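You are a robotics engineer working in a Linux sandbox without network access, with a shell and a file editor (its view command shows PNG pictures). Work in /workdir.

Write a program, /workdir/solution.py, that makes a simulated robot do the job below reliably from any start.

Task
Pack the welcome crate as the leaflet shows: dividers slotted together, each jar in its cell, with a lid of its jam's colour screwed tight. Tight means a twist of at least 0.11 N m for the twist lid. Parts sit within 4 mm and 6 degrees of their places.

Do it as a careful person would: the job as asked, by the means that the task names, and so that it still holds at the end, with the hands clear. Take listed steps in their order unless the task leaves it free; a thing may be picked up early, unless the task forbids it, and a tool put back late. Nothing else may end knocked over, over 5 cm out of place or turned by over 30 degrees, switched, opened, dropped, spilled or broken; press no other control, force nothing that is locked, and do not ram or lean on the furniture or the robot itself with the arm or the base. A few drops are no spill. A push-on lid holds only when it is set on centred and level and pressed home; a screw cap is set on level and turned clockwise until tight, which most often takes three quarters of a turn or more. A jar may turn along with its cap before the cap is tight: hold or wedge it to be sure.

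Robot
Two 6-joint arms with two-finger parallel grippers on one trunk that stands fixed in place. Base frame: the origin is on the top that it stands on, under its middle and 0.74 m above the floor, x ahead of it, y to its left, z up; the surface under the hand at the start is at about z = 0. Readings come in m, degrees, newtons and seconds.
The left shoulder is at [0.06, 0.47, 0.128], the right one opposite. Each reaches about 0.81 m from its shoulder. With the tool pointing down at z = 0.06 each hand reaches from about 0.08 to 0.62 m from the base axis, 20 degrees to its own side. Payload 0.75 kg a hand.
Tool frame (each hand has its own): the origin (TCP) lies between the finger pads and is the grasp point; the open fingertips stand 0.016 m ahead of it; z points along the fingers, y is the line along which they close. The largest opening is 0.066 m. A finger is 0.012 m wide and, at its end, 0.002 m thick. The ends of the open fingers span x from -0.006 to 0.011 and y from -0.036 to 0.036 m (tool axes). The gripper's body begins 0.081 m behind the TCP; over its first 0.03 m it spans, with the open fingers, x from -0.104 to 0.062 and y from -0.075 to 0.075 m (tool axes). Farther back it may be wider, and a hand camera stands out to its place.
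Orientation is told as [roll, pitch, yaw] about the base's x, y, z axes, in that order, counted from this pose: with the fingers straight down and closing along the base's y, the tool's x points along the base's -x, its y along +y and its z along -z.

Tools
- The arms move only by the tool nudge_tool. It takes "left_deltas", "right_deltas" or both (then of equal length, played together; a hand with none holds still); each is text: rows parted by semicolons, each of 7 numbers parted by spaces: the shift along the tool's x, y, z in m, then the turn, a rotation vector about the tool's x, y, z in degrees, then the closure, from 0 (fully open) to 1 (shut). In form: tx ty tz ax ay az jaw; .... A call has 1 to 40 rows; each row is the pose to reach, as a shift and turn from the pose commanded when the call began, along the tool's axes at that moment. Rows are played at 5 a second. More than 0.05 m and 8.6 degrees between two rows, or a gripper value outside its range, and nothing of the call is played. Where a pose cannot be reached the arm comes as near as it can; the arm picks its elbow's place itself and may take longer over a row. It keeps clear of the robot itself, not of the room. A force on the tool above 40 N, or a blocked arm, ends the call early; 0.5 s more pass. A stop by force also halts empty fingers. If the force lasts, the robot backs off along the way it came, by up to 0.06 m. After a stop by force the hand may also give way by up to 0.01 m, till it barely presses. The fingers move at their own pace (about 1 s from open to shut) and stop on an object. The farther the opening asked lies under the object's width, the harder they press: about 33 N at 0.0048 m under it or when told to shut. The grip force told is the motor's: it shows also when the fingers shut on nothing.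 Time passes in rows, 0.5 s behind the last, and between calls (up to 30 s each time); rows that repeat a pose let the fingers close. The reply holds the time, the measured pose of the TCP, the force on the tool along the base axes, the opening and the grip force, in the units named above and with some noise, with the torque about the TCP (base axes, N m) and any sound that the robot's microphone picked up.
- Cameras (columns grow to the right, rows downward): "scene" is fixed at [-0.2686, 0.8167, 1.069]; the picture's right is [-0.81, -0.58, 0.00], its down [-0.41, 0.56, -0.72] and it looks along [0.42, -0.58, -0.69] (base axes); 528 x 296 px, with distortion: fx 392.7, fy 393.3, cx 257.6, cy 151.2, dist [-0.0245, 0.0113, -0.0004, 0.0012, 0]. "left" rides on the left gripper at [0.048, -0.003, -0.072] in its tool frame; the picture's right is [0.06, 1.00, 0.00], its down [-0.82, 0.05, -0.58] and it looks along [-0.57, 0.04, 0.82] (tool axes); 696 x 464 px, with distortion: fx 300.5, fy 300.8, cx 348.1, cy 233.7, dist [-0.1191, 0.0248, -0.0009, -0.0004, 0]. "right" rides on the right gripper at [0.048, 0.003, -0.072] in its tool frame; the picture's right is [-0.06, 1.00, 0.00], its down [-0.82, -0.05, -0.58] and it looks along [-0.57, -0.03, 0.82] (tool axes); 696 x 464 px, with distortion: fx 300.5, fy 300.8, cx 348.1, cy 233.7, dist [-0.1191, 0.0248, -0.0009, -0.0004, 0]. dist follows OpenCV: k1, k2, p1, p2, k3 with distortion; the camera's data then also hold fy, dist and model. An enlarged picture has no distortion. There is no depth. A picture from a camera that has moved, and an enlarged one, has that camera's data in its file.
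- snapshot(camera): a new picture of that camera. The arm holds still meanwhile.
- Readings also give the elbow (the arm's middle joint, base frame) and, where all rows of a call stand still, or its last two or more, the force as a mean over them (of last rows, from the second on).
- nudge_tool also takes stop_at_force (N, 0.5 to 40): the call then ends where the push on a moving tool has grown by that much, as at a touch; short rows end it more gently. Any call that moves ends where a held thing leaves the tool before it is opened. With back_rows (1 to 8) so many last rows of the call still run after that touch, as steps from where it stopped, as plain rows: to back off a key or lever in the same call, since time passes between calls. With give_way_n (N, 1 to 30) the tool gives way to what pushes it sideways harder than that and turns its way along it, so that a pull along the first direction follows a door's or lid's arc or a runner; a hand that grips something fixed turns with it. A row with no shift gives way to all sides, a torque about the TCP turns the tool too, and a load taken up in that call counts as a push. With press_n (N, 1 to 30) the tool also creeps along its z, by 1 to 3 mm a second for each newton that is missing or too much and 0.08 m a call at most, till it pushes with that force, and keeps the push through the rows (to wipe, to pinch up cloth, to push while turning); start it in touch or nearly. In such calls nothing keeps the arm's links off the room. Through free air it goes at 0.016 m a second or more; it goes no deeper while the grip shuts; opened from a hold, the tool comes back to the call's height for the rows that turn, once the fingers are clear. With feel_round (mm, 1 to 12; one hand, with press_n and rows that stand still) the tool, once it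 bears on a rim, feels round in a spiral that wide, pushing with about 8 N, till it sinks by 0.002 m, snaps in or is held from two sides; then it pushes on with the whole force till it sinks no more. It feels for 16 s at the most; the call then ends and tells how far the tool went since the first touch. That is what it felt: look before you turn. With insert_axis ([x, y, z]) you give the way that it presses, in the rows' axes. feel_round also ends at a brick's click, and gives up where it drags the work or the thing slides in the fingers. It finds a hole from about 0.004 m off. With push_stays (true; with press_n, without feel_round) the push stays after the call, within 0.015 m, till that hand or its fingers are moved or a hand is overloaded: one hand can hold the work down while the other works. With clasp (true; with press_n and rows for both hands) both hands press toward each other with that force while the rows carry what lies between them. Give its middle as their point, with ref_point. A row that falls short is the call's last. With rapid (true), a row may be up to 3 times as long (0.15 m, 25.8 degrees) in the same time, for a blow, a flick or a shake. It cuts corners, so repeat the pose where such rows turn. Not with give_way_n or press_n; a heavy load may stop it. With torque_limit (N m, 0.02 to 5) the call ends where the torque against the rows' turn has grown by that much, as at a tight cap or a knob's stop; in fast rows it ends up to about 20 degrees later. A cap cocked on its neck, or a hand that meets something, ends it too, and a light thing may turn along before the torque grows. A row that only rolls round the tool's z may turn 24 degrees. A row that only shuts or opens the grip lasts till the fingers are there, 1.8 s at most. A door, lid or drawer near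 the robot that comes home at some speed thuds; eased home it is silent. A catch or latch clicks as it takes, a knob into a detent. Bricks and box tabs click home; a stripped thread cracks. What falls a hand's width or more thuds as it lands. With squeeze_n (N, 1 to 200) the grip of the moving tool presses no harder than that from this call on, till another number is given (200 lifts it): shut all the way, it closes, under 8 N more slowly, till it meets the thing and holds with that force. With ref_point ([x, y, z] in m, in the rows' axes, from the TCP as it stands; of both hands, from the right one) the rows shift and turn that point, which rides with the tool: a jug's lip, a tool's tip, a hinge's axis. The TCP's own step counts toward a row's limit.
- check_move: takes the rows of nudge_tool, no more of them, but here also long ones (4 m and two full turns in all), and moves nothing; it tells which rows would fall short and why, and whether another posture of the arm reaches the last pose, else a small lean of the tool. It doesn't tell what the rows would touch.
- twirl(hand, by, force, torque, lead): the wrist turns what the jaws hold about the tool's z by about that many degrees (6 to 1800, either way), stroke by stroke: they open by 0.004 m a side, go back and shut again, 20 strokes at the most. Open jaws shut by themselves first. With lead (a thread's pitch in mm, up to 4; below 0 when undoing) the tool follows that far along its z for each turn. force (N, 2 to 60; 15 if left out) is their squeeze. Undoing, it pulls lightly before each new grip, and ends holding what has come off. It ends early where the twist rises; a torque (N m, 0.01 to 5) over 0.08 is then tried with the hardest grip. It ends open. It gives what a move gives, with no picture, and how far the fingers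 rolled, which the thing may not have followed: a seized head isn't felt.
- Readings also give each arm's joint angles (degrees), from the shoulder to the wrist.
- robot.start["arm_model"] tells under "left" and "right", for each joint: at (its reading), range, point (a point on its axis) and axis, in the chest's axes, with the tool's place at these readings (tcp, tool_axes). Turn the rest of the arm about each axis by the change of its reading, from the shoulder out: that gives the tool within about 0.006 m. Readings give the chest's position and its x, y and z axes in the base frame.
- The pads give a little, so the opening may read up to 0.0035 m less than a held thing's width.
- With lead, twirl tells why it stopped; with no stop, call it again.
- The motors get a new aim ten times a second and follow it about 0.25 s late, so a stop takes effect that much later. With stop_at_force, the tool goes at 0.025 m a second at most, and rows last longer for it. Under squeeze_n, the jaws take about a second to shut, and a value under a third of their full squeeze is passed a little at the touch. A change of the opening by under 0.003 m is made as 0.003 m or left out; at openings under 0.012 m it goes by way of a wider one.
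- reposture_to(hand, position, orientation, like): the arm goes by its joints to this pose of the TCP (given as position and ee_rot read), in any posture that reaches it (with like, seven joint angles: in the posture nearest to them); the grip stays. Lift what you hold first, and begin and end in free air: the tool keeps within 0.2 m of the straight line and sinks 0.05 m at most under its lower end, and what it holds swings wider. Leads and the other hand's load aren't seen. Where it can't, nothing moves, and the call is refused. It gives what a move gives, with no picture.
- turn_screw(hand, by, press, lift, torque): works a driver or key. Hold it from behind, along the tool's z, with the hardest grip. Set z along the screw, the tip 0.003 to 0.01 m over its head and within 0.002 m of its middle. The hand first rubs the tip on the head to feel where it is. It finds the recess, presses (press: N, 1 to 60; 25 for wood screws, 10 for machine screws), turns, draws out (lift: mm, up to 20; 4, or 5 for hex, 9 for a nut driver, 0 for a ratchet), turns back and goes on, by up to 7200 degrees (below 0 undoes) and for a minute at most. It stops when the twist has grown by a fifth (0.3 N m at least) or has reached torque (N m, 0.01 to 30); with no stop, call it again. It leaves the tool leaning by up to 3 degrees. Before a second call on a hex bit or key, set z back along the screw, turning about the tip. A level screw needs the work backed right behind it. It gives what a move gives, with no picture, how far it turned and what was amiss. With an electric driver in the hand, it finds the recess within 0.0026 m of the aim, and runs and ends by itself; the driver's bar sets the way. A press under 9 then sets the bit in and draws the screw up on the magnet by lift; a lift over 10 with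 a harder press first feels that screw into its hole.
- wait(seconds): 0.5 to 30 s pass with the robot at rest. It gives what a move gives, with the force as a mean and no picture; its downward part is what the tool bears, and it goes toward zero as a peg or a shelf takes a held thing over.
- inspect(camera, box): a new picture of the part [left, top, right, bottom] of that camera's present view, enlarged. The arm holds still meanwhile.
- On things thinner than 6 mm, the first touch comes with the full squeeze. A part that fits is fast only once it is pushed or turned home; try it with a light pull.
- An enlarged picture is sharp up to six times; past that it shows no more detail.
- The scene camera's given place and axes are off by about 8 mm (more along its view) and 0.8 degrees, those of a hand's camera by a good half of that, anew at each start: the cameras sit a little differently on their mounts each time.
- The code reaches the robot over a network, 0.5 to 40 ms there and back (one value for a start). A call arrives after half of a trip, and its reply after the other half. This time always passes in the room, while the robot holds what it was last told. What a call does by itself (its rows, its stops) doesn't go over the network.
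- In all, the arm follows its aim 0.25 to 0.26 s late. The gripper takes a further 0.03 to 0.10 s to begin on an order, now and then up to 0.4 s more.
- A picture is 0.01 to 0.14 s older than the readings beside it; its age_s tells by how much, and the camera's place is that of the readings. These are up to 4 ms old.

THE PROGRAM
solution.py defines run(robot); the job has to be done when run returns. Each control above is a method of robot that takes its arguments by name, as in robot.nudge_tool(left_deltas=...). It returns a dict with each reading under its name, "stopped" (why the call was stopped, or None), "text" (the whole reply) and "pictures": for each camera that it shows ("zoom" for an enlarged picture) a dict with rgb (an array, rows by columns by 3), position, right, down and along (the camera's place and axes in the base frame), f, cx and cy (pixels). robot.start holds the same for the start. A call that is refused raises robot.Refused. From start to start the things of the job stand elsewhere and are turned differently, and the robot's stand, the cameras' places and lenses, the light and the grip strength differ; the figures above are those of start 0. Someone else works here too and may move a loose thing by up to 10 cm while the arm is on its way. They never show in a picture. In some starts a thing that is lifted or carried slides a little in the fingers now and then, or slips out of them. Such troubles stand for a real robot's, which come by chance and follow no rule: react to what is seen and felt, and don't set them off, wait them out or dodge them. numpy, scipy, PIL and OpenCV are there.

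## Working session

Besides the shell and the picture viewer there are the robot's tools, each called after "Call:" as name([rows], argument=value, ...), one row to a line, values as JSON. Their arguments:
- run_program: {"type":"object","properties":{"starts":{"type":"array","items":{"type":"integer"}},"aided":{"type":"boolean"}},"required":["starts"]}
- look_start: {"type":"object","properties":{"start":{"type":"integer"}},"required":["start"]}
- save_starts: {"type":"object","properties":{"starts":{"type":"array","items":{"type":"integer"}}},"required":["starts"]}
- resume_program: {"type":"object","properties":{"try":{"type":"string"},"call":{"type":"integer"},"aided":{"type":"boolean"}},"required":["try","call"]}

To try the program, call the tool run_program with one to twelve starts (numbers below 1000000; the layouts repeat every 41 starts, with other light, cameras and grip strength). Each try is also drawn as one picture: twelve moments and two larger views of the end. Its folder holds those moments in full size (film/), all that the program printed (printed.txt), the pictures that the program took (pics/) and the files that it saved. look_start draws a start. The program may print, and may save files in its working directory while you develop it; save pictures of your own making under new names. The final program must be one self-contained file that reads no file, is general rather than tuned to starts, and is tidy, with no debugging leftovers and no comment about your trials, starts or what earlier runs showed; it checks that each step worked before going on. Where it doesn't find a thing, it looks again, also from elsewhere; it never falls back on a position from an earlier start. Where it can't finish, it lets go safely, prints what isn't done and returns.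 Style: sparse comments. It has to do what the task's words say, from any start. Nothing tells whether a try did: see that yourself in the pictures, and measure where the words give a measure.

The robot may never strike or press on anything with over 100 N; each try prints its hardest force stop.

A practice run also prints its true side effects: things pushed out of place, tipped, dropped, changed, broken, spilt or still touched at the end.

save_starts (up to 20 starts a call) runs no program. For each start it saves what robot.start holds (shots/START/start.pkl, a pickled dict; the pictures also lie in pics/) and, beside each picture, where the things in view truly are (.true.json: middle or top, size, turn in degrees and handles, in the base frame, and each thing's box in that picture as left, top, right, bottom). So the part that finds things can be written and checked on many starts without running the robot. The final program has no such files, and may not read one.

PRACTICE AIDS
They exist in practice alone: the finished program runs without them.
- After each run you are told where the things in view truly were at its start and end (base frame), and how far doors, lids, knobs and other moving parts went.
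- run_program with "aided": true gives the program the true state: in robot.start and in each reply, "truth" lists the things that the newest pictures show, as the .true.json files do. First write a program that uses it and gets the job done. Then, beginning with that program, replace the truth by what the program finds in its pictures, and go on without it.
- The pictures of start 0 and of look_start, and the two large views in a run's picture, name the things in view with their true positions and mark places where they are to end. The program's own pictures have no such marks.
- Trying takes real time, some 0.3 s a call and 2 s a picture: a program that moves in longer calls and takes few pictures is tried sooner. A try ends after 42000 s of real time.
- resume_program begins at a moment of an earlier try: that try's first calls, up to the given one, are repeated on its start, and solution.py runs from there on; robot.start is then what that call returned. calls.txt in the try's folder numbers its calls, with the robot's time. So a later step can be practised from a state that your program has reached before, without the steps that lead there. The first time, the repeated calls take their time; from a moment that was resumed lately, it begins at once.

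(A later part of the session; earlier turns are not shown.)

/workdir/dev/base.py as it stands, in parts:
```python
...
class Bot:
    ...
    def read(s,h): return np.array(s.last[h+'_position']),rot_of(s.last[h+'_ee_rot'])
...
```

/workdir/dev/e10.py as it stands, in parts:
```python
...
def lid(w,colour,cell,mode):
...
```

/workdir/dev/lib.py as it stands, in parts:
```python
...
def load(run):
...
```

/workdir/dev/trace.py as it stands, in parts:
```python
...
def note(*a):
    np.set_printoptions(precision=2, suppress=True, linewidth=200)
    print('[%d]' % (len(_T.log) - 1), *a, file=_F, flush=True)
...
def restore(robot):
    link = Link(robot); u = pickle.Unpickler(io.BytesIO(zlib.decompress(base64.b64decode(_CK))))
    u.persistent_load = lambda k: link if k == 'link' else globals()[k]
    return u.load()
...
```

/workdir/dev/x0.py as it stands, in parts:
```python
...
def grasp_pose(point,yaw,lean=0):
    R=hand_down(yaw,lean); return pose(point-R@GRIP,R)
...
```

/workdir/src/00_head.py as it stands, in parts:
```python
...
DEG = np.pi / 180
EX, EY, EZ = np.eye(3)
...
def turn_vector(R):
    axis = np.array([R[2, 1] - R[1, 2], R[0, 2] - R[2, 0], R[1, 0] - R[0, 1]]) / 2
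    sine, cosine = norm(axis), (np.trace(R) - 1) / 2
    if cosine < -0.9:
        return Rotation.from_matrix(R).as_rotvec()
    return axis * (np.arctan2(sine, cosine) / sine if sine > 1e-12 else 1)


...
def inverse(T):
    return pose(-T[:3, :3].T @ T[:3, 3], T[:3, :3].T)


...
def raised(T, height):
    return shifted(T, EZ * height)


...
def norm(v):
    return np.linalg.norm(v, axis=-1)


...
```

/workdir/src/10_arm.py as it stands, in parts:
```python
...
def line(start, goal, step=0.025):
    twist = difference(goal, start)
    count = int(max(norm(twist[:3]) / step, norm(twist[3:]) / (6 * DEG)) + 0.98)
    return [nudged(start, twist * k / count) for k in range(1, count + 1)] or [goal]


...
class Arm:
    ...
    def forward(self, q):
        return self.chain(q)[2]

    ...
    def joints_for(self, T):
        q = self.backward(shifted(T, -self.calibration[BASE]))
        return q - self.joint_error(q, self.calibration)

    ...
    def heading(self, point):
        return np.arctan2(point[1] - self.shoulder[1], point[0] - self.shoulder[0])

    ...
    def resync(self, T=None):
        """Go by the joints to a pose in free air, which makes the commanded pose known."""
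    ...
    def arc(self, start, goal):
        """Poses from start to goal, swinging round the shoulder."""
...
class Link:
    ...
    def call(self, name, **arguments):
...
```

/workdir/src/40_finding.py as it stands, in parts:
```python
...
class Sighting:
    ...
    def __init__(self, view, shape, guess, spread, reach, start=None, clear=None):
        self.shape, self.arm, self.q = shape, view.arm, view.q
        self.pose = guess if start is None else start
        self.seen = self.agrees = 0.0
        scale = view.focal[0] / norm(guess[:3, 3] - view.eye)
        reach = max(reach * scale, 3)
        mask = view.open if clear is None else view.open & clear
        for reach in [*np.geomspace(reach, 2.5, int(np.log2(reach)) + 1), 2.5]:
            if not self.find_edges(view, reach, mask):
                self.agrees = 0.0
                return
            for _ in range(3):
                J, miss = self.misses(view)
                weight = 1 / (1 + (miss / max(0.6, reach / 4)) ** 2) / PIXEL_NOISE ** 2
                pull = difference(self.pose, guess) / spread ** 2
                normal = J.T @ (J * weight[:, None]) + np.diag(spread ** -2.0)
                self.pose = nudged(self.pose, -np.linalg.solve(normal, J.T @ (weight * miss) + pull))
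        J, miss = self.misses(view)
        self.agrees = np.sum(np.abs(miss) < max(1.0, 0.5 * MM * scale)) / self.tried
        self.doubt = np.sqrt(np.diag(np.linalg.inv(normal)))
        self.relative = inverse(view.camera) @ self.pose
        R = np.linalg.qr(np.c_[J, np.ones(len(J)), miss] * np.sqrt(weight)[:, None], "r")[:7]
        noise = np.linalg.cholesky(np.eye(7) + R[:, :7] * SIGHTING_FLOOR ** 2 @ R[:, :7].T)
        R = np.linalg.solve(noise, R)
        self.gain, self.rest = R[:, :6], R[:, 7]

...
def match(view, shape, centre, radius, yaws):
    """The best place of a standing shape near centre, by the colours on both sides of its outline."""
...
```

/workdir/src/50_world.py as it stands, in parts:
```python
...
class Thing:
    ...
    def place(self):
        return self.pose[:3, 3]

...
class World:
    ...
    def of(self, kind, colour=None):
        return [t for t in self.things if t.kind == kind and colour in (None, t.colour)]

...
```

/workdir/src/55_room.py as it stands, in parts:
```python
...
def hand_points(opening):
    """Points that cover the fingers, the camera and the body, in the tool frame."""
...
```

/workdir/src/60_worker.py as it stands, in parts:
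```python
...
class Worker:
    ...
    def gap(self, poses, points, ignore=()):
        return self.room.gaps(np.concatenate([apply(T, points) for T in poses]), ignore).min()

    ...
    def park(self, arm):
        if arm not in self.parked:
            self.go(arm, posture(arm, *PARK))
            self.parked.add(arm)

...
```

```bash
cd /workdir; cat src/50_world.py src/55_room.py src/60_worker.py
```

```text
# ---------------------------------------------------------------- the table's things

class Thing:
    """Something that stands on the table, with the sightings of it at this place."""

    def __init__(self, shape, T):
        self.shape, self.pose, self.sightings = shape, flat(*T[:2, 3], yaw_of(T)), []
        self.kind, self.colour = shape.kind, shape.colour

    @property
    def place(self):
        return self.pose[:3, 3]

    def miss(self, T):
        """The twist from a sighted pose to this thing's, as far as its symmetry lets one tell."""
        extra = yaw_of(T) - yaw_of(self.pose)
        extra -= wrap(extra, self.shape.period) if self.shape.period else 0
        return difference(self.pose @ flat(0, 0, extra), T)


class World:
    """Keeps the things' places and the arms' calibrations in agreement with all sightings."""

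    def __init__(self, arms):
        self.arms, self.things, self.former, self.fingers = arms, [], [], []

    def of(self, kind, colour=None):
        return [t for t in self.things if t.kind == kind and colour in (None, t.colour)]

    def add(self, sighting, gate):
        near = [t for t in self.of(sighting.shape.kind, sighting.shape.colour)
                if norm(t.miss(sighting.pose) * [1, 1, 0, 0, 0, 0.1]) < gate]
        if not near:
            near = [Thing(sighting.shape, sighting.pose)]
            self.things += near
        thing = min(near, key=lambda t: apart(t.pose, sighting.pose))
        thing.sightings.append(sighting)
        return thing

    def retire(self, thing):
        """The thing has left its place; what was seen of it still calibrates the arms."""
        self.things.remove(thing)
        self.former.append(thing)

    def adjust(self, rounds=2):
        things = [t for t in self.things + self.former if t.sightings]
        size = len(CALIBRATION_SPREAD)
        block = {arm: np.arange(size) + k * size for k, arm in enumerate(self.arms)}
        slopes = {}
        for number in range(rounds):
            prior = np.r_[np.tile(CALIBRATION_SPREAD, len(self.arms)), np.ones(3 * len(things))] ** -2.0
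            normal = np.diag(prior)
            pull = prior * np.r_[np.concatenate([a.calibration for a in self.arms]), np.zeros(3 * len(things))]
            softness = 4.0 * 3 ** (rounds - 1 - number)

            def include(sighting, miss, J, columns):
                rest = sighting.gain @ miss + sighting.rest
                sighting.error = norm(rest)
                weight = 1 / (1 + rest @ rest / softness ** 2)
                J = sighting.gain @ J
                normal[np.ix_(columns, columns)] += weight * J.T @ J
                pull[columns] += weight * J.T @ rest

            def carried(slope, lever):
                return -np.r_[slope[:3] + np.cross(slope[3:].T, lever).T, slope[3:]]

            cameras = {}
            for k, thing in enumerate(things):
                own = len(self.arms) * size + 3 * k + np.arange(3)
                for s in thing.sightings:
                    key = s.arm, s.q.tobytes()
                    if key not in cameras:
                        cameras[key] = s.arm.camera_at(s.q)
                    if key not in slopes:
                        slopes[key] = s.arm.camera_slope(s.q)
                    T = cameras[key] @ s.relative
                    J = np.c_[carried(slopes[key], T[:3, 3] - cameras[key][:3, 3]),
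                              np.eye(6)[:, [0, 1, 5]] * [1, 1, thing.shape.period > 0]]
                    include(s, thing.miss(T), J, np.r_[block[s.arm], own])
            for s in self.fingers:
                camera = s.arm.camera_on_hand()
                T = camera @ s.relative
                include(s, difference(np.eye(4), T), carried(np.eye(6), T[:3, 3] - camera[:3, 3]),
                        block[s.arm][MOUNT])
            step = -np.linalg.solve(normal, pull)
            for arm in self.arms:
                arm.calibration = arm.calibration + step[block[arm]]
            for thing, (x, y, yaw) in zip(things, step[len(self.arms) * size:].reshape(-1, 3)):
                thing.pose = nudged(thing.pose, np.array([x, y, 0, 0, 0, yaw]))
        self.covariance = np.linalg.inv(normal)

    def see_fingers(self, arm, views):
        """Place the camera on the hand by the fingers, which stay dark in all pictures."""
        view = View(dict(views[0].picture, rgb=np.max([v.rgb for v in views], 0)))
        view.arm, view.q, view.camera = arm, None, arm.camera_on_hand()
        spread = np.array([5 * MM] * 3 + [0.5 * DEG] * 3)
        tries = [Sighting(view, Fingers(), np.eye(4), spread, 5 * MM, start=pose(np.array([x, y, 0]) * MM))
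                 for x, y in product((-6, 0, 6), repeat=2)]
        best = max(tries, key=lambda s: s.agrees)
        if best.agrees > 0.7:
            self.fingers.append(best)
        return best.agrees > 0.7


# ---------------------------------------------------------------- free space

CELL = 5 * MM
GRID = np.stack([*np.mgrid[-0.2:0.95:CELL, -0.8:0.8:CELL], np.zeros((230, 320))], -1)
LEAFLET_HALF, LEAFLET_HEIGHT, LEAFLET_SLOPE = np.array([0.097, 0.21]), 0.265, 26 * DEG
POLE_RADIUS, PLATE_RADIUS = 0.05, 0.105


def hand_points(opening):
    """Points that cover the fingers, the camera and the body, in the tool frame."""
    sections = finger_sections(opening)
    sections = np.concatenate([sections, (sections[:, 1:] + sections[:, :-1]) / 2], 1)
    middles = (sections[:, :, :2] + sections[:, :, 2:]) / 2
    blocks = (((26, -24, -95), (70, 24, -58)), ((-104, -32, -135), (62, 32, -83)),
              ((-30, -75, -125), (30, 75, -81)), ((-45, -45, -230), (45, 45, -135)))
    return np.concatenate([sections.reshape(-1, 3), middles.reshape(-1, 3)] + [
        np.r_[corners(low, high), box_edges(low, high, 25)[0]] * MM for low, high in blocks])


def outside(excess):
    """Signed distance from how far a point lies beyond each pair of faces."""
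    return norm(np.maximum(excess, 0)) + np.minimum(excess.max(-1), 0)


def from_cylinder(points, centre, radius, height):
    return outside(np.stack([norm(points[..., :2] - centre[:2]) - radius, points[..., 2] - height], -1))


def from_block(points, T, half, height):
    return outside(np.abs(apply(inverse(T), points)) - np.r_[half, height])


def from_thing(points, thing):
    if thing.kind == "crate":
        return from_block(points, thing.pose, CRATE_HALF, CRATE_HEIGHT)
    if thing.kind == "rack":
        gaps = [from_block(points, thing.pose @ flat(0, slot * RACK_PITCH), (length / 2, THICK / 2), CRATE_HEIGHT)
                for slot, length in thing.shape.holds.items()]
        return np.min(gaps + [from_block(points, thing.pose, (0.042, 0.057), RACK_TOP)], 0)
    if thing.kind == "jar":
        return np.minimum(from_cylinder(points, thing.place, JAR_RADIUS, 0.052),
                          from_cylinder(points, thing.place, LID_RADIUS, JAR_HEIGHT + 3 * MM))
    return from_cylinder(points, thing.place, LID_RADIUS, LID_HEIGHT)


class Room:
    """Where the table is bare, and how near points come to what stands on it."""

    def __init__(self, world):
        self.world, self.leaflet = world, None
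        self.bare = np.zeros(GRID.shape[:2], np.float32)
        self.unseen = np.ones(GRID.shape[:2])

    def take_in(self, view):
        pixels = view.pixels(GRID)
        shown = (view.at(view.open, pixels) > 0) & in_range(view, GRID, 0.75, 68 * DEG)
        self.bare = np.maximum(self.bare, view.likeness("table", pixels) * shown)
        self.unseen[shown & in_range(view, GRID, 0.48, 50 * DEG)] *= 0.3

    def find_leaflet(self):
        """The leaflet faces the robot; its foot is a wide notch in the bare table."""
        half = 52
        x, y = np.mgrid[-half:half + 1, -half:half + 1] * CELL
        best = 0.0
        for yaw in np.arange(-30, 31, 1.5) * DEG:
            local = np.stack([x, y], -1) @ rz(yaw)[:2, :2]
            depth = (np.abs(local) - LEAFLET_HALF).max(-1)
            front = (local[..., 0] < 0.02) * 1.0
            inner, outer = (front * (depth * side > 0) * (depth * side < 0.02) for side in (-1, 1))
            score = (cv2.filter2D(1 - self.bare, -1, inner / inner.sum())
                     * cv2.filter2D(self.bare, -1, outer / outer.sum()))
            if score.max() > best:
                best, T = score.max(), flat(*GRID.reshape(-1, 3)[score.argmax(), :2], yaw)
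        self.leaflet = T if best > 0.55 else None
        return best

    def from_fixtures(self, points):
        gaps = [from_cylinder(points, np.zeros(2), POLE_RADIUS, 1.0)]
        for arm in self.world.arms:
            gaps += [from_cylinder(points, arm.shoulder, PLATE_RADIUS, 0.02),
                     from_cylinder(points, arm.shoulder, 0.075, 0.17)]
        if self.leaflet is None:
            return np.min(gaps + [0.54 + points[..., 2] / 2 - points[..., 0]], 0)
        x, y, z = np.moveaxis(apply(inverse(self.leaflet), points), -1, 0)
        face = z * np.sin(LEAFLET_SLOPE) - (x + LEAFLET_HALF[0]) * np.cos(LEAFLET_SLOPE)
        gaps += [outside(np.stack([face, np.abs(y) - LEAFLET_HALF[1], z - LEAFLET_HEIGHT], -1)),
                 LEAFLET_HALF[0] + 0.03 - x]
        return np.min(gaps, 0)

    def gaps(self, points, ignore=()):
        """Each point's distance from everything but the table; fixtures count as nearer."""
        return np.min([self.from_fixtures(points) - 8 * MM]
                      + [from_thing(points, t) for t in self.world.things if t not in ignore], 0)


# ---------------------------------------------------------------- moving and looking

TRAVEL_HEIGHT = 0.175
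# Postures of the right arm, mirrored for the left: heading, reach, roll, lean, height.
PARK = (10, .28, 0, 0, .26)
SURVEY = ((10, .25, -110, 0, .28), (20, .33, -45, 12, .3), (45, .36, 0, 8, .3), (60, .36, 35, 0, .26),
          (45, .38, 80, 0, .3), (45, .3, 150, 0, .3))
WANTED = {("crate", "wood"): 1, ("rack", "brown"): 1, **{key: 2 for key in product(("jar", "lid"), JAMS)}}


def posture(arm, heading, reach, roll, lean, height):
    place = arm.shoulder * [1, 1, 0] + rz(arm.side * heading * DEG) @ [reach, 0, height]
    return pose(place, hand_down(arm.side * (heading + roll) * DEG, lean * DEG))


def within_reach(arm, T):
    """T, drawn toward the shoulder as far as it takes to reach it."""
    inward = -rz(arm.heading(T[:3, 3]))[:, 0]
    for step in np.arange(0, 0.2, 0.005):
        if arm.margin(shifted(T, inward * step)) > 0.5 * DEG:
            return shifted(T, inward * step)
    return T


class Worker:
    """Moves one hand at a time over the table and keeps track of what its camera sees."""

    def __init__(self, robot):
        self.link = Link(robot)
        self.arms = [Arm(self.link, name) for name in ("left", "right")]
        self.world = World(self.arms)
        self.room = Room(self.world)
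        self.crate_shape, self.rack_shape = Crate(), Rack()
        self.parked = set()

    def shapes(self):
        shapes = [self.crate_shape] + [kind(jam) for kind in (Jar, Lid) for jam in JAMS]
        return shapes + [self.rack_shape] * bool(self.rack_shape.holds)

    def gap(self, poses, points, ignore=()):
        return self.room.gaps(np.concatenate([apply(T, points) for T in poses]), ignore).min()

    def route(self, arm, goal):
        """A way to goal: up, across clear of everything, and down."""
        start = arm.hand
        if apart(start, goal) < 0.03 and norm(difference(goal, start)[3:]) < 12 * DEG:
            return line(start, goal)
        up, over = (within_reach(arm, raised(T, max(TRAVEL_HEIGHT - T[2, 3], 0))) for T in (start, goal))
        points = np.r_[hand_points(arm.width), arm.carried]

        def inner(T):
            place = arm.shoulder * [1, 1, 0] + rz(arm.heading(T[:3, 3])) @ [0.3, 0, 0.24]
            return pose(place, hand_down(yaw_and_swing(T[:3, :3])[0]))

        needed = min(0.025, self.gap([up, over], points) - 2 * MM)
        for stops in ([up, over], [up, inner(up), over], [up, inner(over), over],
                      [up, inner(up), inner(over), over]):
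            across = [within_reach(arm, T) for a, b in zip(stops, stops[1:]) for T in arm.arc(a, b)]
            if min(map(arm.margin, across)) > -DEG and self.gap(across, points) > needed:
                break
        return line(start, up) + across + line(over, goal)

    def travel(self, arm, goal):
        for other in self.arms:
            if other is not arm:
                self.park(other)
        self.parked.discard(arm)
        self.go(arm, goal)

    def go(self, arm, goal):
        for _ in range(3):
            if arm.follow(self.route(arm, goal)) and apart(arm.hand, goal) < 0.015:
                return
            arm.resync()
        raise Trouble(f"the {arm.name} arm could not get to {np.round(goal[:3, 3], 2)}")

    def park(self, arm):
        if arm not in self.parked:
            self.go(arm, posture(arm, *PARK))
            self.parked.add(arm)

    def picture(self, arm):
        """A picture taken with the arm at rest."""
        for _ in range(4):
            before = arm.hand
            self.link.call("wait", seconds=0.5)
            if norm(difference(arm.hand, before) * [1, 1, 1, .2, .2, .2]) < 0.5 * MM:
                break
        return View(self.link.call("snapshot", camera=arm.name)["pictures"][arm.name], arm)

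    def survey(self):
        views = []
        for arm in self.arms:
            arm.resync()
            self.park(arm)
        for arm in self.arms:
            for entry in SURVEY:
                self.travel(arm, posture(arm, *entry))
                views.append(self.picture(arm))
            if not self.world.see_fingers(arm, views[-len(SURVEY):]):
                print(f"The {arm.name} camera shows its fingers badly.")
        self.world.adjust()
        for gate, rounds in ((0.065, 5), (0.025, 4)):
            self.world.things = []
            for view in views:
                view.refresh()
                for sighting in sight_all(view, self.shapes()):
                    self.world.add(sighting, gate)
            self.world.adjust(rounds)
        for view in views:
            view.refresh()
            self.room.take_in(view)
        self.room.find_leaflet()
```

```bash
cd /workdir; cat dev/x0.py dev/x1.py dev/e10.py dev/trace.py dev/build.py dev/lib.py dev/v1.py
```

```text
GRIP=np.array([.002,0,.012]); CLOSE=np.array([8*MM,8*MM,1*MM,.2*DEG,.2*DEG,4*DEG])
def grasp_pose(point,yaw,lean=0):
    R=hand_down(yaw,lean); return pose(point-R@GRIP,R)
def st(a,tag=''): note(tag,'hand',a.hand[:3,3]*1e3,'w %.1f'%(a.width*1e3),'gf',a.value('grip_force'),'F',np.array(a.value('force')),'T',np.array(a.value('ft_torque')),a.link.last.get('stopped'),a.link.last.get('sound'))
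def locate(w,a,t):
    v=w.picture(a); best=None
    score=0
    s=Sighting(v,t.shape,t.pose,CLOSE,9*MM,clear=v.clear)
    if s.agrees<.7:
        F=[s for s in sight(v,t.shape) if apart(s.pose,t.pose)<.13]
        note('lost',score,s.agrees,len(F))
        if not F: return t.pose
        s=Sighting(v,t.shape,flat(*F[0].pose[:2,3],yaw_of(F[0].pose)),CLOSE,4*MM,clear=v.clear)
    m=t.miss(s.pose); note('locate',t.kind,'%.2f %.2f %.2f'%(score,s.agrees,s.seen),m[:3]*1e3,m[3:]/DEG,'doubt',s.doubt[[0,1,5]]*[1e3,1e3,57])
    if norm(m[:2])>.003 or abs(m[5])>1.5*DEG:
        old=Thing(t.shape,t.pose); old.sightings,t.sightings=t.sightings,[]; w.world.former.append(old); t.pose=flat(*s.pose[:2,3],yaw_of(t.pose)-m[5])
    t.sightings.append(s); w.world.adjust(1)
    T=v.arm.camera_at(v.q)@s.relative
    return flat(*T[:2,3],yaw_of(t.pose)-t.miss(T)[5])
def choose(w,cands,opening,ignore):
    P=hand_points(opening); best=None
    for a,T,extra in cands:
        m=min(a.margin(T),a.margin(raised(T,.06)))
        if m<DEG: continue
        g=w.gap([T,raised(T,.03)],P,ignore); sc=min(g,.012)*1e3+min(m/DEG,30)/10-abs(a.joints_for(T)[5])
        if best is None or sc>best[0]: best=sc,a,T,extra,g
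    note('choose',best[1].name,best[0],best[4]); return best[1:4]
def approach(w,a,t,local,up,opening):
    T=t.pose
    a.jaw=1-opening/OPEN
    for k in range(4):
        w.travel(a,raised(T@local,up)); N=locate(w,a,t); d=apart(N,T); T=N
        if d<.004: break
    return T
def descend(a,G):
    a.follow(line(a.hand,raised(G,.025))); a.settle(raised(G,.025),upright=.002); a.follow(line(a.hand,G,.008)); ok=a.settle(G,tries=4); st(a,f'down {ok} {difference(G,a.hand)[:3]*1e3}')

def rel(name):
    c=truth('crate')[0]; C=flat(*c['centre'][:2],c['yaw']*DEG)
    return [(*np.round(apply(inverse(C),t['centre'])*1e3).tolist(),round(wrap((t['yaw']-c['yaw'])*DEG,np.pi)/DEG),t['tilt']) for t in truth(name) if norm(np.subtract(t['centre'],c['centre']))<.11]
def overview(w,a,crate):
    h=a.heading(crate.place); y=yaw_of(crate.pose)+np.pi/2; y=h+wrap(y-h,np.pi)
    w.travel(a,within_reach(a,pose(crate.place+rz(y)@[-.025,0,.2],hand_down(y)))); return locate(w,a,crate)
def divider(w,slot,target):
    rack=w.world.of('rack')[0]; crate=w.world.of('crate')[0]; a=w.arms[1]; L=rack.shape.holds[slot]
    D=flat(0,slot*RACK_PITCH,0,RACK_FLOOR); C=[]
    for off in([0] if slot==1 else [-.022,.022]):
        for flip in(0,np.pi):
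            G=grasp_pose(np.array([off,0,.018]),flip); C.append((a,rack.pose@D@G,G))
    a,T,G=choose(w,C,.026,[rack]); R=approach(w,a,rack,D@G,.085,.026); descend(a,R@D@G)
    a.grip(0); G=inverse(R@D)@a.hand; a.follow(line(a.hand,raised(a.hand,.06),.01)); del rack.shape.holds[slot]
    a.carried=apply(inverse(G),box_edges((-L/2,-.003,0),(L/2,.003,.038),.01)[0])
    a,T,F=choose(w,[(a,crate.pose@target@flat(0,0,f,FLOOR)@G,target@flat(0,0,f)) for f in(0,np.pi)],.01,[crate])
    K=approach(w,a,crate,F@flat(0,0,0,FLOOR)@G,.075,0)@F
    def at(x,zl,zh): return K@pose((x*MM,0,(zl+zh)/2*MM),ry(np.arcsin((zh-zl)*MM/L)))@G
    if slot==1: seq=[(-4,54,72),(-4,42,60),(2,42,60),(2,42,51),(2,41,41),(2,32,32),(2,24,24),(2,16,16),(2,6,6)]
    else: seq=[(0,54,54),(0,44,44),(0,36,36),(0,28,28),(0,22,22),(0,14,14),(0,6,6)]
    a.follow(line(a.hand,at(*seq[0]))); a.settle(at(*seq[0])); o=[]
    for p in seq[1:]:
        a.follow([at(*p)]); o.append(np.round(K[:3,:3].T@difference(a.hand,at(*p))[:3]*1e3,1).tolist()+[round(a.value('force')[2])])
    w.picture(a); a.grip(.022); a.carried=np.zeros((0,3)); overview(w,a,crate); note('RESULT',o,rel('divider'))
def pick_round(w,t,z,opening,squeeze,arms):
    a,T,_=choose(w,[(a,grasp_pose(t.place+EZ*z,y),0) for a in arms for y in np.arange(0,360,15)*DEG],opening,[t])
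    L=inverse(t.pose)@T; R=approach(w,a,t,L,.06,OPEN); a.jaw=1-opening/OPEN; descend(a,R@L); w.picture(a)
    a.grip(0,squeeze_n=squeeze); st(a,'gripped'); G=inverse(R)@a.hand
    a.load=1.8*(t.kind=='jar'); a.follow(line(a.hand,raised(a.hand,.06),.01)); v=w.picture(a); st(a,'lifted'); w.world.retire(t)
    s=Sighting(v,t.shape,a.hand@inverse(G),np.array([4*MM]*3+[5*DEG]*3),4*MM); d=difference(s.pose,a.hand@inverse(G)); note('in hand',s.agrees,s.seen,d[:3]*1e3,d[3:]/DEG,s.doubt*[1e3,1e3,1e3,57,57,57])
    a.carried=apply(inverse(G),np.r_[ring(.026,0,16)[0],ring(.026,t.shape.high[2],16)[0]])
    return a,G
def jar(w,t,cell):
    crate=w.world.of('crate')[0]; a,G=pick_round(w,t,.061,.060,200,w.arms[:1])
    a,T,L=choose(w,[(a,crate.pose@flat(*cell,y,FLOOR)@G,flat(*cell,y,FLOOR)@G) for y in np.arange(0,360,15)*DEG],.052,[crate])
    K=approach(w,a,crate,L,.07,0); P=K@L; o=[]
    a.follow(line(a.hand,raised(P,.048))); a.settle(raised(P,.048),upright=.002)
    for z in(.036,.026,.014,.004,0):
        a.follow([raised(P,z)]); o.append(np.round(difference(a.hand,raised(P,z))[:3]*1e3,1).tolist()+[round(a.value('force')[2])])
    w.picture(a); a.load=0; a.grip(.056); a.carried=np.zeros((0,3)); a.follow(line(a.hand,raised(P,.04))); a.jaw=0; overview(w,a,crate); note('RESULT',o,rel('jar'))
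def tr(): return [(t['name'][6:9],*t['centre'],t['yaw'],t['tilt'],{k:v for k,v in t.items() if k not in('name','centre','size','yaw','tilt','foot_top_z')}) for t in truth() if ('lid' in t['name'] and t['centre'][2]>.03 and norm(np.subtract(t['centre'][:2],HERE[:2]))<.03) or ('jar' in t['name'] and norm(np.subtract(t['centre'][:2],HERE[:2]))<.03)]
def rows(a,angles,**k):
    r=a.link.call('nudge_tool',**{a.name+'_deltas':';'.join(f'0 0 0 0 0 {x} 1' for x in angles)},**k); return r
def lid(w,colour,cell,mode):
    global HERE
    crate=w.world.of('crate')[0]; t=min(w.world.of('lid',colour),key=lambda t:norm(t.place-w.arms[1].shoulder)); a,G=pick_round(w,t,.007,.062,200,w.arms[1:])
    J=crate.pose@flat(*cell,0,FLOOR); HERE=J[:3,3]; y=a.heading(J[:3,3])+140*DEG
    P=flat(*J[:2,3],y-yaw_and_swing(G[:3,:3])[0],.062)@G; note('roll',a.joints_for(P)[5]/DEG)
    Lk=min((shifted(raised(P,.05),P[:3,:3]@[-.018,s*.058,0]) for s in(1,-1)),key=lambda T:-a.margin(T)); w.travel(a,Lk); v=w.picture(a)
    s=Sighting(v,Jar(colour),J,np.array([3*MM,3*MM,1*MM,.3*DEG,.3*DEG,1]),4*MM,clear=v.clear); note('jar',s.agrees,s.seen,difference(s.pose,J)[:3]*1e3)
    h=Sighting(v,t.shape,a.hand@inverse(G),np.array([3*MM]*3+[4*DEG]*3),3*MM); d=difference(h.pose,a.hand@inverse(G)); note('in hand',h.agrees,h.seen,d[:3]*1e3,d[3:]/DEG)
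    P=shifted(P,(s.pose[:3,3]-J[:3,3])*[1,1,0]); a.follow(line(a.hand,raised(P,.022))); a.settle(raised(P,.022),upright=.002); o=[]
    for z in(.014,.009,.005,.002):
        a.follow([raised(P,z)]); st(a,f'z {z} {difference(a.hand,P)[:3]*1e3} {tr()}')
    w.picture(a)
    if mode=='own':
        rows(a,[0,0,0,0],press_n=12); st(a,f'press {tr()}'); note(a.link.last['text'][:600])
        for k in range(7):
            rows(a,[14,28,42],press_n=12,torque_limit=.3); st(a,f'turn {k} roll {a.q[5]/DEG:.0f} {tr()}')
            if a.link.last['stopped']: break
        w.picture(a)
    for k in range(2):
        r=a.link.call('twirl',hand=a.name,by=500,force=30,torque=.25,lead=3); st(a,f'twirl roll {a.q[5]/DEG:.0f} {tr()}'); note(r['text'][:900]); w.picture(a)
    a.link.call('nudge_tool',**{a.name+'_deltas':f'0 0 -.03 0 0 0 .1;0 0 -.06 0 0 0 .1'}); a.carried=np.zeros((0,3)); a.jaw=0; a.resync(); overview(w,a,crate)
def run(robot):
    w=restore(robot); lid(w,'gooseberry',(0,-.031),'own'); lid(w,'gooseberry',(0,.031),'twirl'); w.park(w.arms[1])
import pickle, time, traceback
_inner = run
class _Traced:
    def __init__(s, robot):
        s._r = robot; s.Refused = robot.Refused; s.start = robot.start; s.log = [('start', {}, s._strip(robot.start))]
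    def _strip(s, r):
        r = dict(r); r['pictures'] = {c: {k: v for k, v in p.items() if k != 'rgb'} for c, p in r.get('pictures', {}).items()}
        return r
    def __getattr__(s, name):
        def f(**k):
            try: r = getattr(s._r, name)(**k)
            except s.Refused as e:
                s.log.append((name, k, {'refused': str(e)})); raise
            s.log.append((name, k, s._strip(r))); return r
        return f
_T = None; _F = None
def note(*a):
    np.set_printoptions(precision=2, suppress=True, linewidth=200)
    print('[%d]' % (len(_T.log) - 1), *a, file=_F, flush=True)
def truth(name=''):
    for _, _, r in _T.log[::-1]:
        if r.get('truth') is not None: return [t for t in r['truth'] if name in t['name']]
    return []
import io, base64, zlib
class _P(pickle.Pickler):
    def persistent_id(s, o):
        if isinstance(o, Link): return 'link'
        if isinstance(o, type) and globals().get(o.__name__) is o: return o.__name__
def checkpoint(w):
    f = io.BytesIO(); _P(f, 2).dump(w); open('ck%d.ck' % (len(_T.log) - 1), 'wb').write(zlib.compress(f.getvalue()))
def restore(robot):
    link = Link(robot); u = pickle.Unpickler(io.BytesIO(zlib.decompress(base64.b64decode(_CK))))
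    u.persistent_load = lambda k: link if k == 'link' else globals()[k]
    return u.load()
def run(robot):
    global _T, _F
    _T = _Traced(robot); _F = open('notes.txt', 'w')
    try: _inner(_T)
    except Exception:
        note(traceback.format_exc()); raise
    finally:
        pickle.dump(_T.log, open('log.pkl', 'wb')); _F.close()
import sys,glob,base64
def text(): return ''.join(open(f).read() for f in sorted(glob.glob('/workdir/src/*.py')))
if __name__=='__main__':
    t=text()
    if len(sys.argv)==1: t=''.join(l for l in t.splitlines(True) if not l.rstrip().endswith('#D'))
    open('/workdir/solution.py','w').write(t+''.join('\n\n'+(open('/workdir/dev/'+f).read() if f.endswith('.py') else '_CK=%r\n'%base64.b64encode(open(f,'rb').read())) for f in sys.argv[1:]))
import sys,glob,pickle,json
sys.path.insert(0,'/workdir/dev')
for _f in sorted(glob.glob('/workdir/src/*.py')): exec(compile(open(_f).read(),_f,'exec'))
from mont import mont
np.set_printoptions(precision=2,suppress=True,linewidth=170)
class FakeLink:
    def __init__(s,start): s.start=s.last=start
def start(s): return pickle.load(open(f'/workdir/shots/{s}/start.pkl','rb'))
import os
def load(run):
    run=run if os.path.isdir(run) else '/workdir/runs/'+run
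    log=pickle.load(open(run+'/log.pkl','rb')); files=sorted(glob.glob(run+'/pics/*.png'),key=lambda f:(int(os.path.basename(f).split('_')[0]),f))
    for c,p in log[0][2]['pictures'].items(): p['rgb']=cv2.imread(run+f'/pics/000_{c}.png')[...,::-1].copy()
    rest=[f for f in files if not os.path.basename(f).startswith('000_')]; k=0
    for n,a,r in log[1:]:
        for c,p in r.get('pictures',{}).items():
            p['file']=rest[k]; k+=1
    return log
def pic(p):
    if 'rgb' not in p: p=dict(p,rgb=cv2.imread(p['file'])[...,::-1].copy())
    return p
def shots(log):
    """yields (index, camera, picture, readings, truth)"""
    last=log[0][2]
    for i,(n,a,r) in enumerate(log):
        if 'left_position' in r: last=r
        if i and r.get('pictures'): yield i,a.get('camera'),list(r['pictures'].values())[0],last,r.get('truth')
def overlay(im,v,s,col=(255,0,0)):
    P=s.shape.outline(apply(inverse(s.pose),v.eye))[0]
    for q in v.pixels(apply(s.pose,P)): cv2.circle(im,tuple(np.round(q).astype(int)),0,col,-1)
    return im
from lib import *
run=sys.argv[1]; a,b=int(sys.argv[2]),int(sys.argv[3])
S=list(shots(load(run)))
ims=[]
for i,c,p,last,tr in S[a:b]:
    im=pic(p)['rgb'].copy(); cv2.putText(im,f'{i} {c}',(5,25),0,.9,(255,0,0),2); ims.append(im)
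mont(ims,3,'/workdir/view/m.png',float(sys.argv[4]) if len(sys.argv)>4 else 1); print(len(S))
```

```bash
cd /workdir; cat runs/014_start17/notes.txt | cut -c1-400; python - <<'E'
import pickle
L=pickle.load(open('runs/014_start17/log.pkl','rb'))
for i,(n,a,r) in enumerate(L[:30]):
    t=r.get('text','')
    print(i,n,r.get('right_position'),r.get('stopped'))
    if n=='nudge_tool': print('   ',t[:330].replace('\n',' | '))
E
```

```text
[0] choose right -8.095005212577476 -0.008640255192627351
[4] locate lid 0.00 0.71 1.00 [-0.39 -0.99  0.7 ] [ 0.02 -0.01 -0.  ] doubt [0.11 0.29 2.55]
[17] down False [  0.59   1.11 -53.85] hand [ 120.64 -343.93   72.85] w 62.0 gf 0.0 F [-0.9 -3.1  7.9] T [-0.33  0.21 -0.01] None None
[21] gripped hand [ 120.08 -345.88  121.24] w 0.0 gf 23.0 F [-0.5  3.6 -8.4] T [ 0.31 -0.22  0.02] None None
[25] lifted hand [ 118.63 -347.29  235.18] w 0.0 gf 24.0 F [ 1.8 -2.6 -7.6] T [ 0.36 -0.09  0.06] None None
[25] Traceback (most recent call last):
  File "solution.py", line 1259, in run
    try: _inner(_T)
         ~~~~~~^^^^
  File "solution.py", line 1219, in run
    w=restore(robot); lid(w,'gooseberry',(0,-.031),'own'); lid(w,'gooseberry',(0,.031),'twirl'); w.park(w.arms[1])
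                      ~~~^^^^^^^^^^^^^^^^^^^^^^^^^^^^^^^^
  File "solution.py", line 1199, in lid
    crate=w.world.of('crate')[0]; t=min(w.world.of('lid',colour),key=lambda t:norm(t.place-w.arms[1].shoulder)); a,G=pick_round(w,t,.007,.062,200,w.arms[1:])
                                                                                                                     ~~~~~~~~~~^^^^^^^^^^^^^^^^^^^^^^^^^^^^^^
  File "solution.py", line 1181, in pick_round
    s=Sighting(v,t.shape,a.hand@inverse(G),np.array([4*MM]*3+[5*DEG]*3),4*MM); d=difference(s.pose,a.hand@inverse(G)); note('in hand',s.agrees,s.seen,d[:3]*1e3,d[3:]/DEG,s.doubt*[1e3,1e3,1e3,57,57,57])
                                                                                                                                                                          ^^^^^^^
AttributeError: 'Sighting' object has no attribute 'doubt'

0 start [0.3409, -0.4178, 0.2573] None
1 nudge_tool [0.1225, -0.3415, 0.0783] None
    clock: 342.5 | left_position: [0.3378, 0.4219, 0.258] | left_ee_rot: [2.0, 0.4, -13.2] | left_force: [8.2, -2.8, 5.0] | left_ft_torque: [-0.11, -0.14, 0.02] | left_grip_width: 0.0655 | left_grip_force: 0.1 | left_joint angles: [11.3, -14.2, 0.0, 99.6, -2.1, 95.0, -2.2] | left_elbow: [0.044, 0.473, 0.4329] | right_position: [0.1225, -0.3415, 0.078
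2 wait [0.1227, -0.3408, 0.0776] None
3 wait [0.1227, -0.3408, 0.0776] None
4 snapshot None None
5 nudge_tool [0.1224, -0.3406, 0.0724] None
    clock: 345.9 | left_position: [0.3378, 0.4219, 0.258] | left_ee_rot: [2.0, 0.4, -13.2] | left_force: [8.9, -2.6, 4.4] | left_ft_torque: [-0.13, -0.15, 0.03] | left_grip_width: 0.0655 | left_grip_force: 0.0 | left_joint angles: [11.3, -14.2, 0.0, 99.6, -2.1, 95.0, -2.2] | left_elbow: [0.044, 0.473, 0.4329] | right_position: [0.1224, -0.3406, 0.072
6 nudge_tool [0.1224, -0.3406, 0.0723] None
    clock: 346.6 | left_position: [0.3378, 0.4219, 0.258] | left_ee_rot: [2.0, 0.4, -13.2] | left_force: [10.2, -3.2, 4.1] | left_ft_torque: [-0.12, -0.11, 0.01] | left_grip_width: 0.0655 | left_grip_force: 0.1 | left_joint angles: [11.3, -14.2, 0.0, 99.6, -2.1, 95.0, -2.2] | left_elbow: [0.044, 0.473, 0.4329] | right_position: [0.1224, -0.3406, 0.07
7 nudge_tool [0.1224, -0.3406, 0.0723] None
    clock: 347.3 | left_position: [0.3378, 0.4219, 0.258] | left_ee_rot: [2.0, 0.4, -13.2] | left_force: [9.3, -3.5, 3.8] | left_mean force: [9.41, -2.98, 4.59] | left_ft_torque: [-0.12, -0.12, 0.03] | left_grip_width: 0.0655 | left_grip_force: 0.0 | left_joint angles: [11.3, -14.2, 0.0, 99.6, -2.1, 95.0, -2.2] | left_elbow: [0.044, 0.473, 0.4329] | ri
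8 nudge_tool [0.1224, -0.3406, 0.0723] None
    clock: 348.0 | left_position: [0.3378, 0.4219, 0.258] | left_ee_rot: [2.0, 0.4, -13.2] | left_force: [9.8, -2.2, 5.5] | left_mean force: [9.74, -2.85, 4.66] | left_ft_torque: [-0.13, -0.12, 0.04] | left_grip_width: 0.0655 | left_grip_force: 0.0 | left_joint angles: [11.3, -14.2, 0.0, 99.6, -2.1, 95.0, -2.2] | left_elbow: [0.044, 0.473, 0.4329] | ri
9 nudge_tool [0.1224, -0.3406, 0.0723] None
    clock: 348.7 | left_position: [0.3378, 0.4219, 0.258] | left_ee_rot: [2.0, 0.4, -13.2] | left_force: [8.9, -3.5, 5.4] | left_ft_torque: [-0.09, -0.18, 0.01] | left_grip_width: 0.0655 | left_grip_force: 0.0 | left_joint angles: [11.3, -14.2, 0.0, 99.6, -2.1, 95.0, -2.2] | left_elbow: [0.044, 0.473, 0.4329] | right_position: [0.1224, -0.3406, 0.072
10 nudge_tool [0.1224, -0.3406, 0.0723] None
    clock: 349.4 | left_position: [0.3378, 0.4219, 0.258] | left_ee_rot: [2.0, 0.4, -13.2] | left_force: [8.3, -2.6, 5.2] | left_mean force: [9.55, -2.79, 4.64] | left_ft_torque: [-0.08, -0.17, 0.04] | left_grip_width: 0.0655 | left_grip_force: 0.0 | left_joint angles: [11.3, -14.2, 0.0, 99.6, -2.1, 95.0, -2.2] | left_elbow: [0.044, 0.473, 0.4329] | ri
11 nudge_tool [0.1224, -0.3406, 0.0723] None
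    clock: 350.1 | left_position: [0.3378, 0.4219, 0.258] | left_ee_rot: [2.0, 0.4, -13.2] | left_force: [9.7, -3.3, 4.1] | left_mean force: [9.51, -3.15, 4.42] | left_ft_torque: [-0.09, -0.14, 0.01] | left_grip_width: 0.0655 | left_grip_force: 0.1 | left_joint angles: [11.3, -14.2, 0.0, 99.6, -2.1, 95.0, -2.2] | left_elbow: [0.044, 0.473, 0.4329] | ri
12 nudge_tool [0.1224, -0.3406, 0.0723] None
    clock: 350.9 | left_position: [0.3378, 0.4219, 0.258] | left_ee_rot: [2.0, 0.4, -13.2] | left_force: [9.4, -3.0, 4.7] | left_mean force: [9.62, -3.04, 4.57] | left_ft_torque: [-0.09, -0.12, -0.02] | left_grip_width: 0.0655 | left_grip_force: 0.1 | left_joint angles: [11.3, -14.2, 0.0, 99.6, -2.1, 95.0, -2.2] | left_elbow: [0.044, 0.473, 0.4329] | r
13 nudge_tool [0.1226, -0.341, 0.0711] None
    clock: 352.4 | left_position: [0.3378, 0.4219, 0.258] | left_ee_rot: [2.0, 0.4, -13.2] | left_force: [10.3, -2.2, 4.9] | left_ft_torque: [-0.12, -0.18, -0.03] | left_grip_width: 0.0655 | left_grip_force: 0.1 | left_joint angles: [11.3, -14.2, 0.0, 99.6, -2.1, 95.0, -2.2] | left_elbow: [0.044, 0.473, 0.4329] | right_position: [0.1226, -0.341, 0.07
14 nudge_tool [0.1226, -0.341, 0.071] None
    clock: 353.1 | left_position: [0.3378, 0.4219, 0.258] | left_ee_rot: [2.0, 0.4, -13.2] | left_force: [9.5, -2.6, 4.0] | left_ft_torque: [-0.12, -0.13, 0.05] | left_grip_width: 0.0655 | left_grip_force: 0.0 | left_joint angles: [11.3, -14.2, 0.0, 99.6, -2.1, 95.0, -2.2] | left_elbow: [0.044, 0.473, 0.4329] | right_position: [0.1226, -0.341, 0.071]
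15 nudge_tool [0.1226, -0.341, 0.071] None
    clock: 353.8 | left_position: [0.3378, 0.4219, 0.258] | left_ee_rot: [2.0, 0.4, -13.2] | left_force: [10.0, -2.9, 4.3] | left_mean force: [9.03, -2.83, 4.56] | left_ft_torque: [-0.08, -0.13, 0.04] | left_grip_width: 0.0655 | left_grip_force: 0.0 | left_joint angles: [11.3, -14.2, 0.0, 99.6, -2.1, 95.0, -2.2] | left_elbow: [0.044, 0.473, 0.4329] | r
16 nudge_tool [0.1226, -0.341, 0.071] None
    clock: 354.5 | left_position: [0.3378, 0.4219, 0.258] | left_ee_rot: [2.0, 0.4, -13.2] | left_force: [9.8, -2.9, 4.8] | left_mean force: [9.22, -2.97, 4.15] | left_ft_torque: [-0.11, -0.09, 0.02] | left_grip_width: 0.0655 | left_grip_force: 0.1 | left_joint angles: [11.3, -14.2, 0.0, 99.6, -2.1, 95.0, -2.2] | left_elbow: [0.044, 0.473, 0.4329] | ri
17 nudge_tool [0.1226, -0.341, 0.071] None
    clock: 355.2 | left_position: [0.3378, 0.4219, 0.258] | left_ee_rot: [2.0, 0.4, -13.2] | left_force: [9.5, -2.5, 4.3] | left_mean force: [9.2, -2.67, 4.55] | left_ft_torque: [-0.1, -0.13, 0.01] | left_grip_width: 0.0655 | left_grip_force: 0.0 | left_joint angles: [11.3, -14.2, 0.0, 99.6, -2.1, 95.0, -2.2] | left_elbow: [0.044, 0.473, 0.4329] | righ
18 wait [0.1226, -0.341, 0.071] None
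19 snapshot None None
20 nudge_tool [0.1224, -0.3427, 0.119] None
    clock: 357.9 | left_position: [0.3378, 0.4219, 0.258] | left_ee_rot: [2.0, 0.4, -13.2] | left_force: [9.8, -2.4, 3.9] | left_mean force: [9.32, -2.76, 4.71] | left_ft_torque: [-0.09, -0.12, 0.03] | left_grip_width: 0.0655 | left_grip_force: 0.1 | left_joint angles: [11.3, -14.2, 0.0, 99.6, -2.1, 95.0, -2.2] | left_elbow: [0.044, 0.473, 0.4329] | ri
21 wait [0.1224, -0.3427, 0.119] None
22 nudge_tool [0.1217, -0.343, 0.232] None
    clock: 360.9 | left_position: [0.3378, 0.4219, 0.258] | left_ee_rot: [2.0, 0.4, -13.2] | left_force: [9.4, -3.4, 4.0] | left_ft_torque: [-0.08, -0.15, 0.08] | left_grip_width: 0.0655 | left_grip_force: 0.0 | left_joint angles: [11.3, -14.2, 0.0, 99.6, -2.1, 95.0, -2.2] | left_elbow: [0.044, 0.473, 0.4329] | right_position: [0.1217, -0.343, 0.232]
23 wait [0.1215, -0.3431, 0.2329] None
24 wait [0.1215, -0.3431, 0.2329] None
25 snapshot None None
```

```bash
cd /workdir; python - <<'E'
import pickle,re
L=pickle.load(open('runs/014_start17/log.pkl','rb'))
for i in (1,5,13,17,20):
    n,a,r=L[i]
    t=r['text']
    print(i,[l for l in t.split('\n') if not re.match(r'(left_|right_(pos|ee|for|ft|grip|elb|mean)|chest|clock)',l)], list(r.keys())[-8:])
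    print(a['right_deltas'].split(';')[-1])
E
```

```text
1 ['right_joint angles: [65.1, -37.3, 0.0, 151.9, -0.8, 64.1, -40.2]', "right joints allow a turn about the tool's z of: [70.0, -10.0]"] ['right_grip_force', 'right_joint angles', 'right_elbow', "right joints allow a turn about the tool's z of", 'chest position', 'chest axes', 'truth', 'pictures']
0.204382 0.118506 0.178121 -1.779180 -0.389613 -95.331338 0.000000
5 ['right_joint angles: [65.3, -36.5, 0.0, 152.8, -0.8, 62.3, -40.0]', "right hand out of reach, approached as far as the arm can: row 1 (row 1: the arm would meet the robot's body; short by 0.012 m and 0.0 degrees)", "right joints allow a turn about the tool's z of: [60.0, 0.0]"] ['right_joint angles', 'right_elbow', 'right hand out of reach, approached as far as the arm can', "right joints allow a turn about the tool's z of", 'chest position', 'chest axes', 'truth', 'pictures']
-0.000555 0.000416 0.034183 -0.016173 -0.062453 -0.156225 0.060606
13 ['right_joint angles: [65.2, -36.7, 0.0, 153.1, -0.8, 61.8, -40.2]', "right hand out of reach, approached as far as the arm can: row 5 (row 5: the arm would meet the robot's body; short by 0.007 m and 0.0 degrees)", "right joints allow a turn about the tool's z of: [60.0, 0.0]"] ['right_joint angles', 'right_elbow', 'right hand out of reach, approached as far as the arm can', "right joints allow a turn about the tool's z of", 'chest position', 'chest axes', 'truth', 'pictures']
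-0.000088 0.000876 0.024524 -0.013787 -0.074319 -0.058733 0.060606
17 ['right_joint angles: [65.2, -36.7, 0.0, 153.1, -0.8, 61.8, -40.2]', "right joints allow a turn about the tool's z of: [60.0, 0.0]"] ['right_grip_force', 'right_joint angles', 'right_elbow', "right joints allow a turn about the tool's z of", 'chest position', 'chest axes', 'truth', 'pictures']
0.000000 0.000000 0.000000 0.000000 0.000000 0.000000 0.060606
20 ['right_joint angles: [65.2, -41.5, 0.0, 145.6, -1.0, 74.4, -40.2]', "right joints allow a turn about the tool's z of: [210.0, -130.0]"] ['right_grip_force', 'right_joint angles', 'right_elbow', "right joints allow a turn about the tool's z of", 'chest position', 'chest axes', 'truth', 'pictures']
-0.001372 -0.002123 -0.056284 1.060085 -0.930035 0.155089 1.000000
```

```bash
cd /workdir
python - <<'E'
s=open('dev/e10.py').read()
s=s.replace("t=min(w.world.of('lid',colour),key=lambda t:norm(t.place-w.arms[1].shoulder))","t=max(w.world.of('lid',colour),key=lambda t:norm(t.place-w.arms[1].shoulder))")
s=s[:s.index('def run(robot)')]+'''
def check(a,poses):
    S=[inverse(a.aim)@T for T in poses]
    r=a.link.call('check_move',**{a.name+'_deltas':';'.join(' '.join(f'{x:.6f}' for x in [*s[:3,3],*turn_vector(s[:3,:3])/DEG,a.jaw]) for s in S)}); return r
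def run(robot):
    w=restore(robot); a=w.arms[1]
    note([(t.kind,t.colour,t.place[:2].round(3).tolist()) for t in w.world.things])
    t=min(w.world.of('lid'),key=lambda t:norm(t.place-a.shoulder)); h=a.heading(t.place)
    for y in (-150,-120,-90,-60,-30,0,30,60,90,120,150):
        T=grasp_pose(t.place+EZ*.007,h+y*DEG); P=a.arc(a.hand,raised(T,.17))+line(raised(T,.17),T,.01)
        r=check(a,[a.forward(a.joints_for(T)) for T in P]); note(y,len(P),round(w.gap([T],hand_points(.062),[t]),3),list(r.keys()),r['text'][:700])
    lid(w,'gooseberry',(0,-.031),'own'); w.park(w.arms[1])
'''
open('dev/e10.py','w').write(s)
s=open('src/40_finding.py').read()
s=s.replace("        self.seen = self.agrees = 0.0\n","        self.seen, self.agrees, self.doubt = 0.0, 0.0, spread\n")
open('src/40_finding.py','w').write(s)
E
python dev/build.py x0.py x1.py e10.py trace.py runs/013_start17/ck254.ck
```

```text
(no output)
```

Call:
resume_program(try="013_start17", call=254, aided=true)

```text
start 17: the program crashed; ended at 338 s after 10 calls; force stops 0; side effects: none; picture: runs/015_start17/film.png
truly, at the start (base frame, m): welcome crate middle [0.274, -0.009, 0.023], turned 84.0 degrees; long divider middle [0.467, -0.348, 0.027], turned -51.0 degrees; short divider middle [0.436, -0.373, 0.027], turned -51.0 degrees; short divider middle [0.405, -0.398, 0.027], turned -51.0 degrees; small damson jam jar middle [0.115, -0.035, 0.033], turned 171.0 degrees; small damson jam jar middle [0.127, 0.047, 0.033], turned 165.0 degrees; small gooseberry jam jar middle [0.45, 0.195, 0.033], turned 19.0 degrees; small gooseberry jam jar middle [0.429, 0.316, 0.033], turned -154.0 degrees; small marmalade jar middle [0.313, 0.321, 0.033], turned -87.0 degrees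; small marmalade jar middle [0.174, 0.305, 0.033], turned -174.0 degrees; twist lid middle [0.329, -0.255, 0.006], turned -160.0 degrees; twist lid middle [0.686, -0.328, 0.006], turned 63.0 degrees; twist lid middle [0.124, -0.346, 0.006], turned -5.0 degrees; twist lid middle [0.361, -0.509, 0.006], turned 61.0 degrees; twist lid middle [0.411, -0.139, 0.006], turned 76.0 degrees; twist lid middle [0.422, -0.21, 0.006], turned -84.0 degrees
truly, at the end (base frame, m): welcome crate middle [0.274, -0.007, 0.023], turned 84.0 degrees; long divider middle [0.274, -0.008, 0.025], turned 84.0 degrees; short divider middle [0.278, 0.023, 0.025], turned -6.0 degrees; short divider middle [0.271, -0.039, 0.025], turned -7.0 degrees; small damson jam jar middle [0.115, -0.035, 0.033], turned 171.0 degrees; small damson jam jar middle [0.127, 0.047, 0.033], turned 165.0 degrees; small gooseberry jam jar middle [0.306, -0.011, 0.039], turned -17.0 degrees; small gooseberry jam jar middle [0.244, -0.005, 0.039], turned 151.0 degrees; small marmalade jar middle [0.313, 0.321, 0.033], turned -87.0 degrees; small marmalade jar middle [0.25, 0.058, 0.039], turned 180.0 degrees; twist lid middle [0.329, -0.255, 0.006], turned -160.0 degrees; twist lid middle [0.686, -0.328, 0.006], turned 63.0 degrees; twist lid middle [0.124, -0.346, 0.006], turned -5.0 degrees; twist lid middle [0.361, -0.509, 0.006], turned 61.0 degrees; twist lid middle [0.411, -0.139, 0.006], turned 76.0 degrees; twist lid middle [0.422, -0.21, 0.006], turned -84.0 degrees
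Traceback (most recent call last):
  File "solution.py", line 1269, in run
    try: _inner(_T)
         ~~~~~~^^^^
  File "solution.py", line 1228, in run
    r=check(a,[a.forward(a.joints_for(T)) for T in P]); note(y,len(P),round(w.gap([T],hand_points(.062),[t]),3),list(r.keys()),r['text'][:700])
  File "solution.py", line 1221, in check
    r=a.link.call('check_move',**{a.name+'_deltas':';'.join(' '.join(f'{x:.6f}' for x in [*s[:3,3],*turn_vector(s[:3,:3])/DEG,a.jaw]) for s in S)}); return r
  File "solution.py", line 346, in call
    raise Trouble(f"{name} was refused: {refusal}") from None
<run_path>.Trouble: check_move was refused: the rows must be a list of 1 to 40 entries
```

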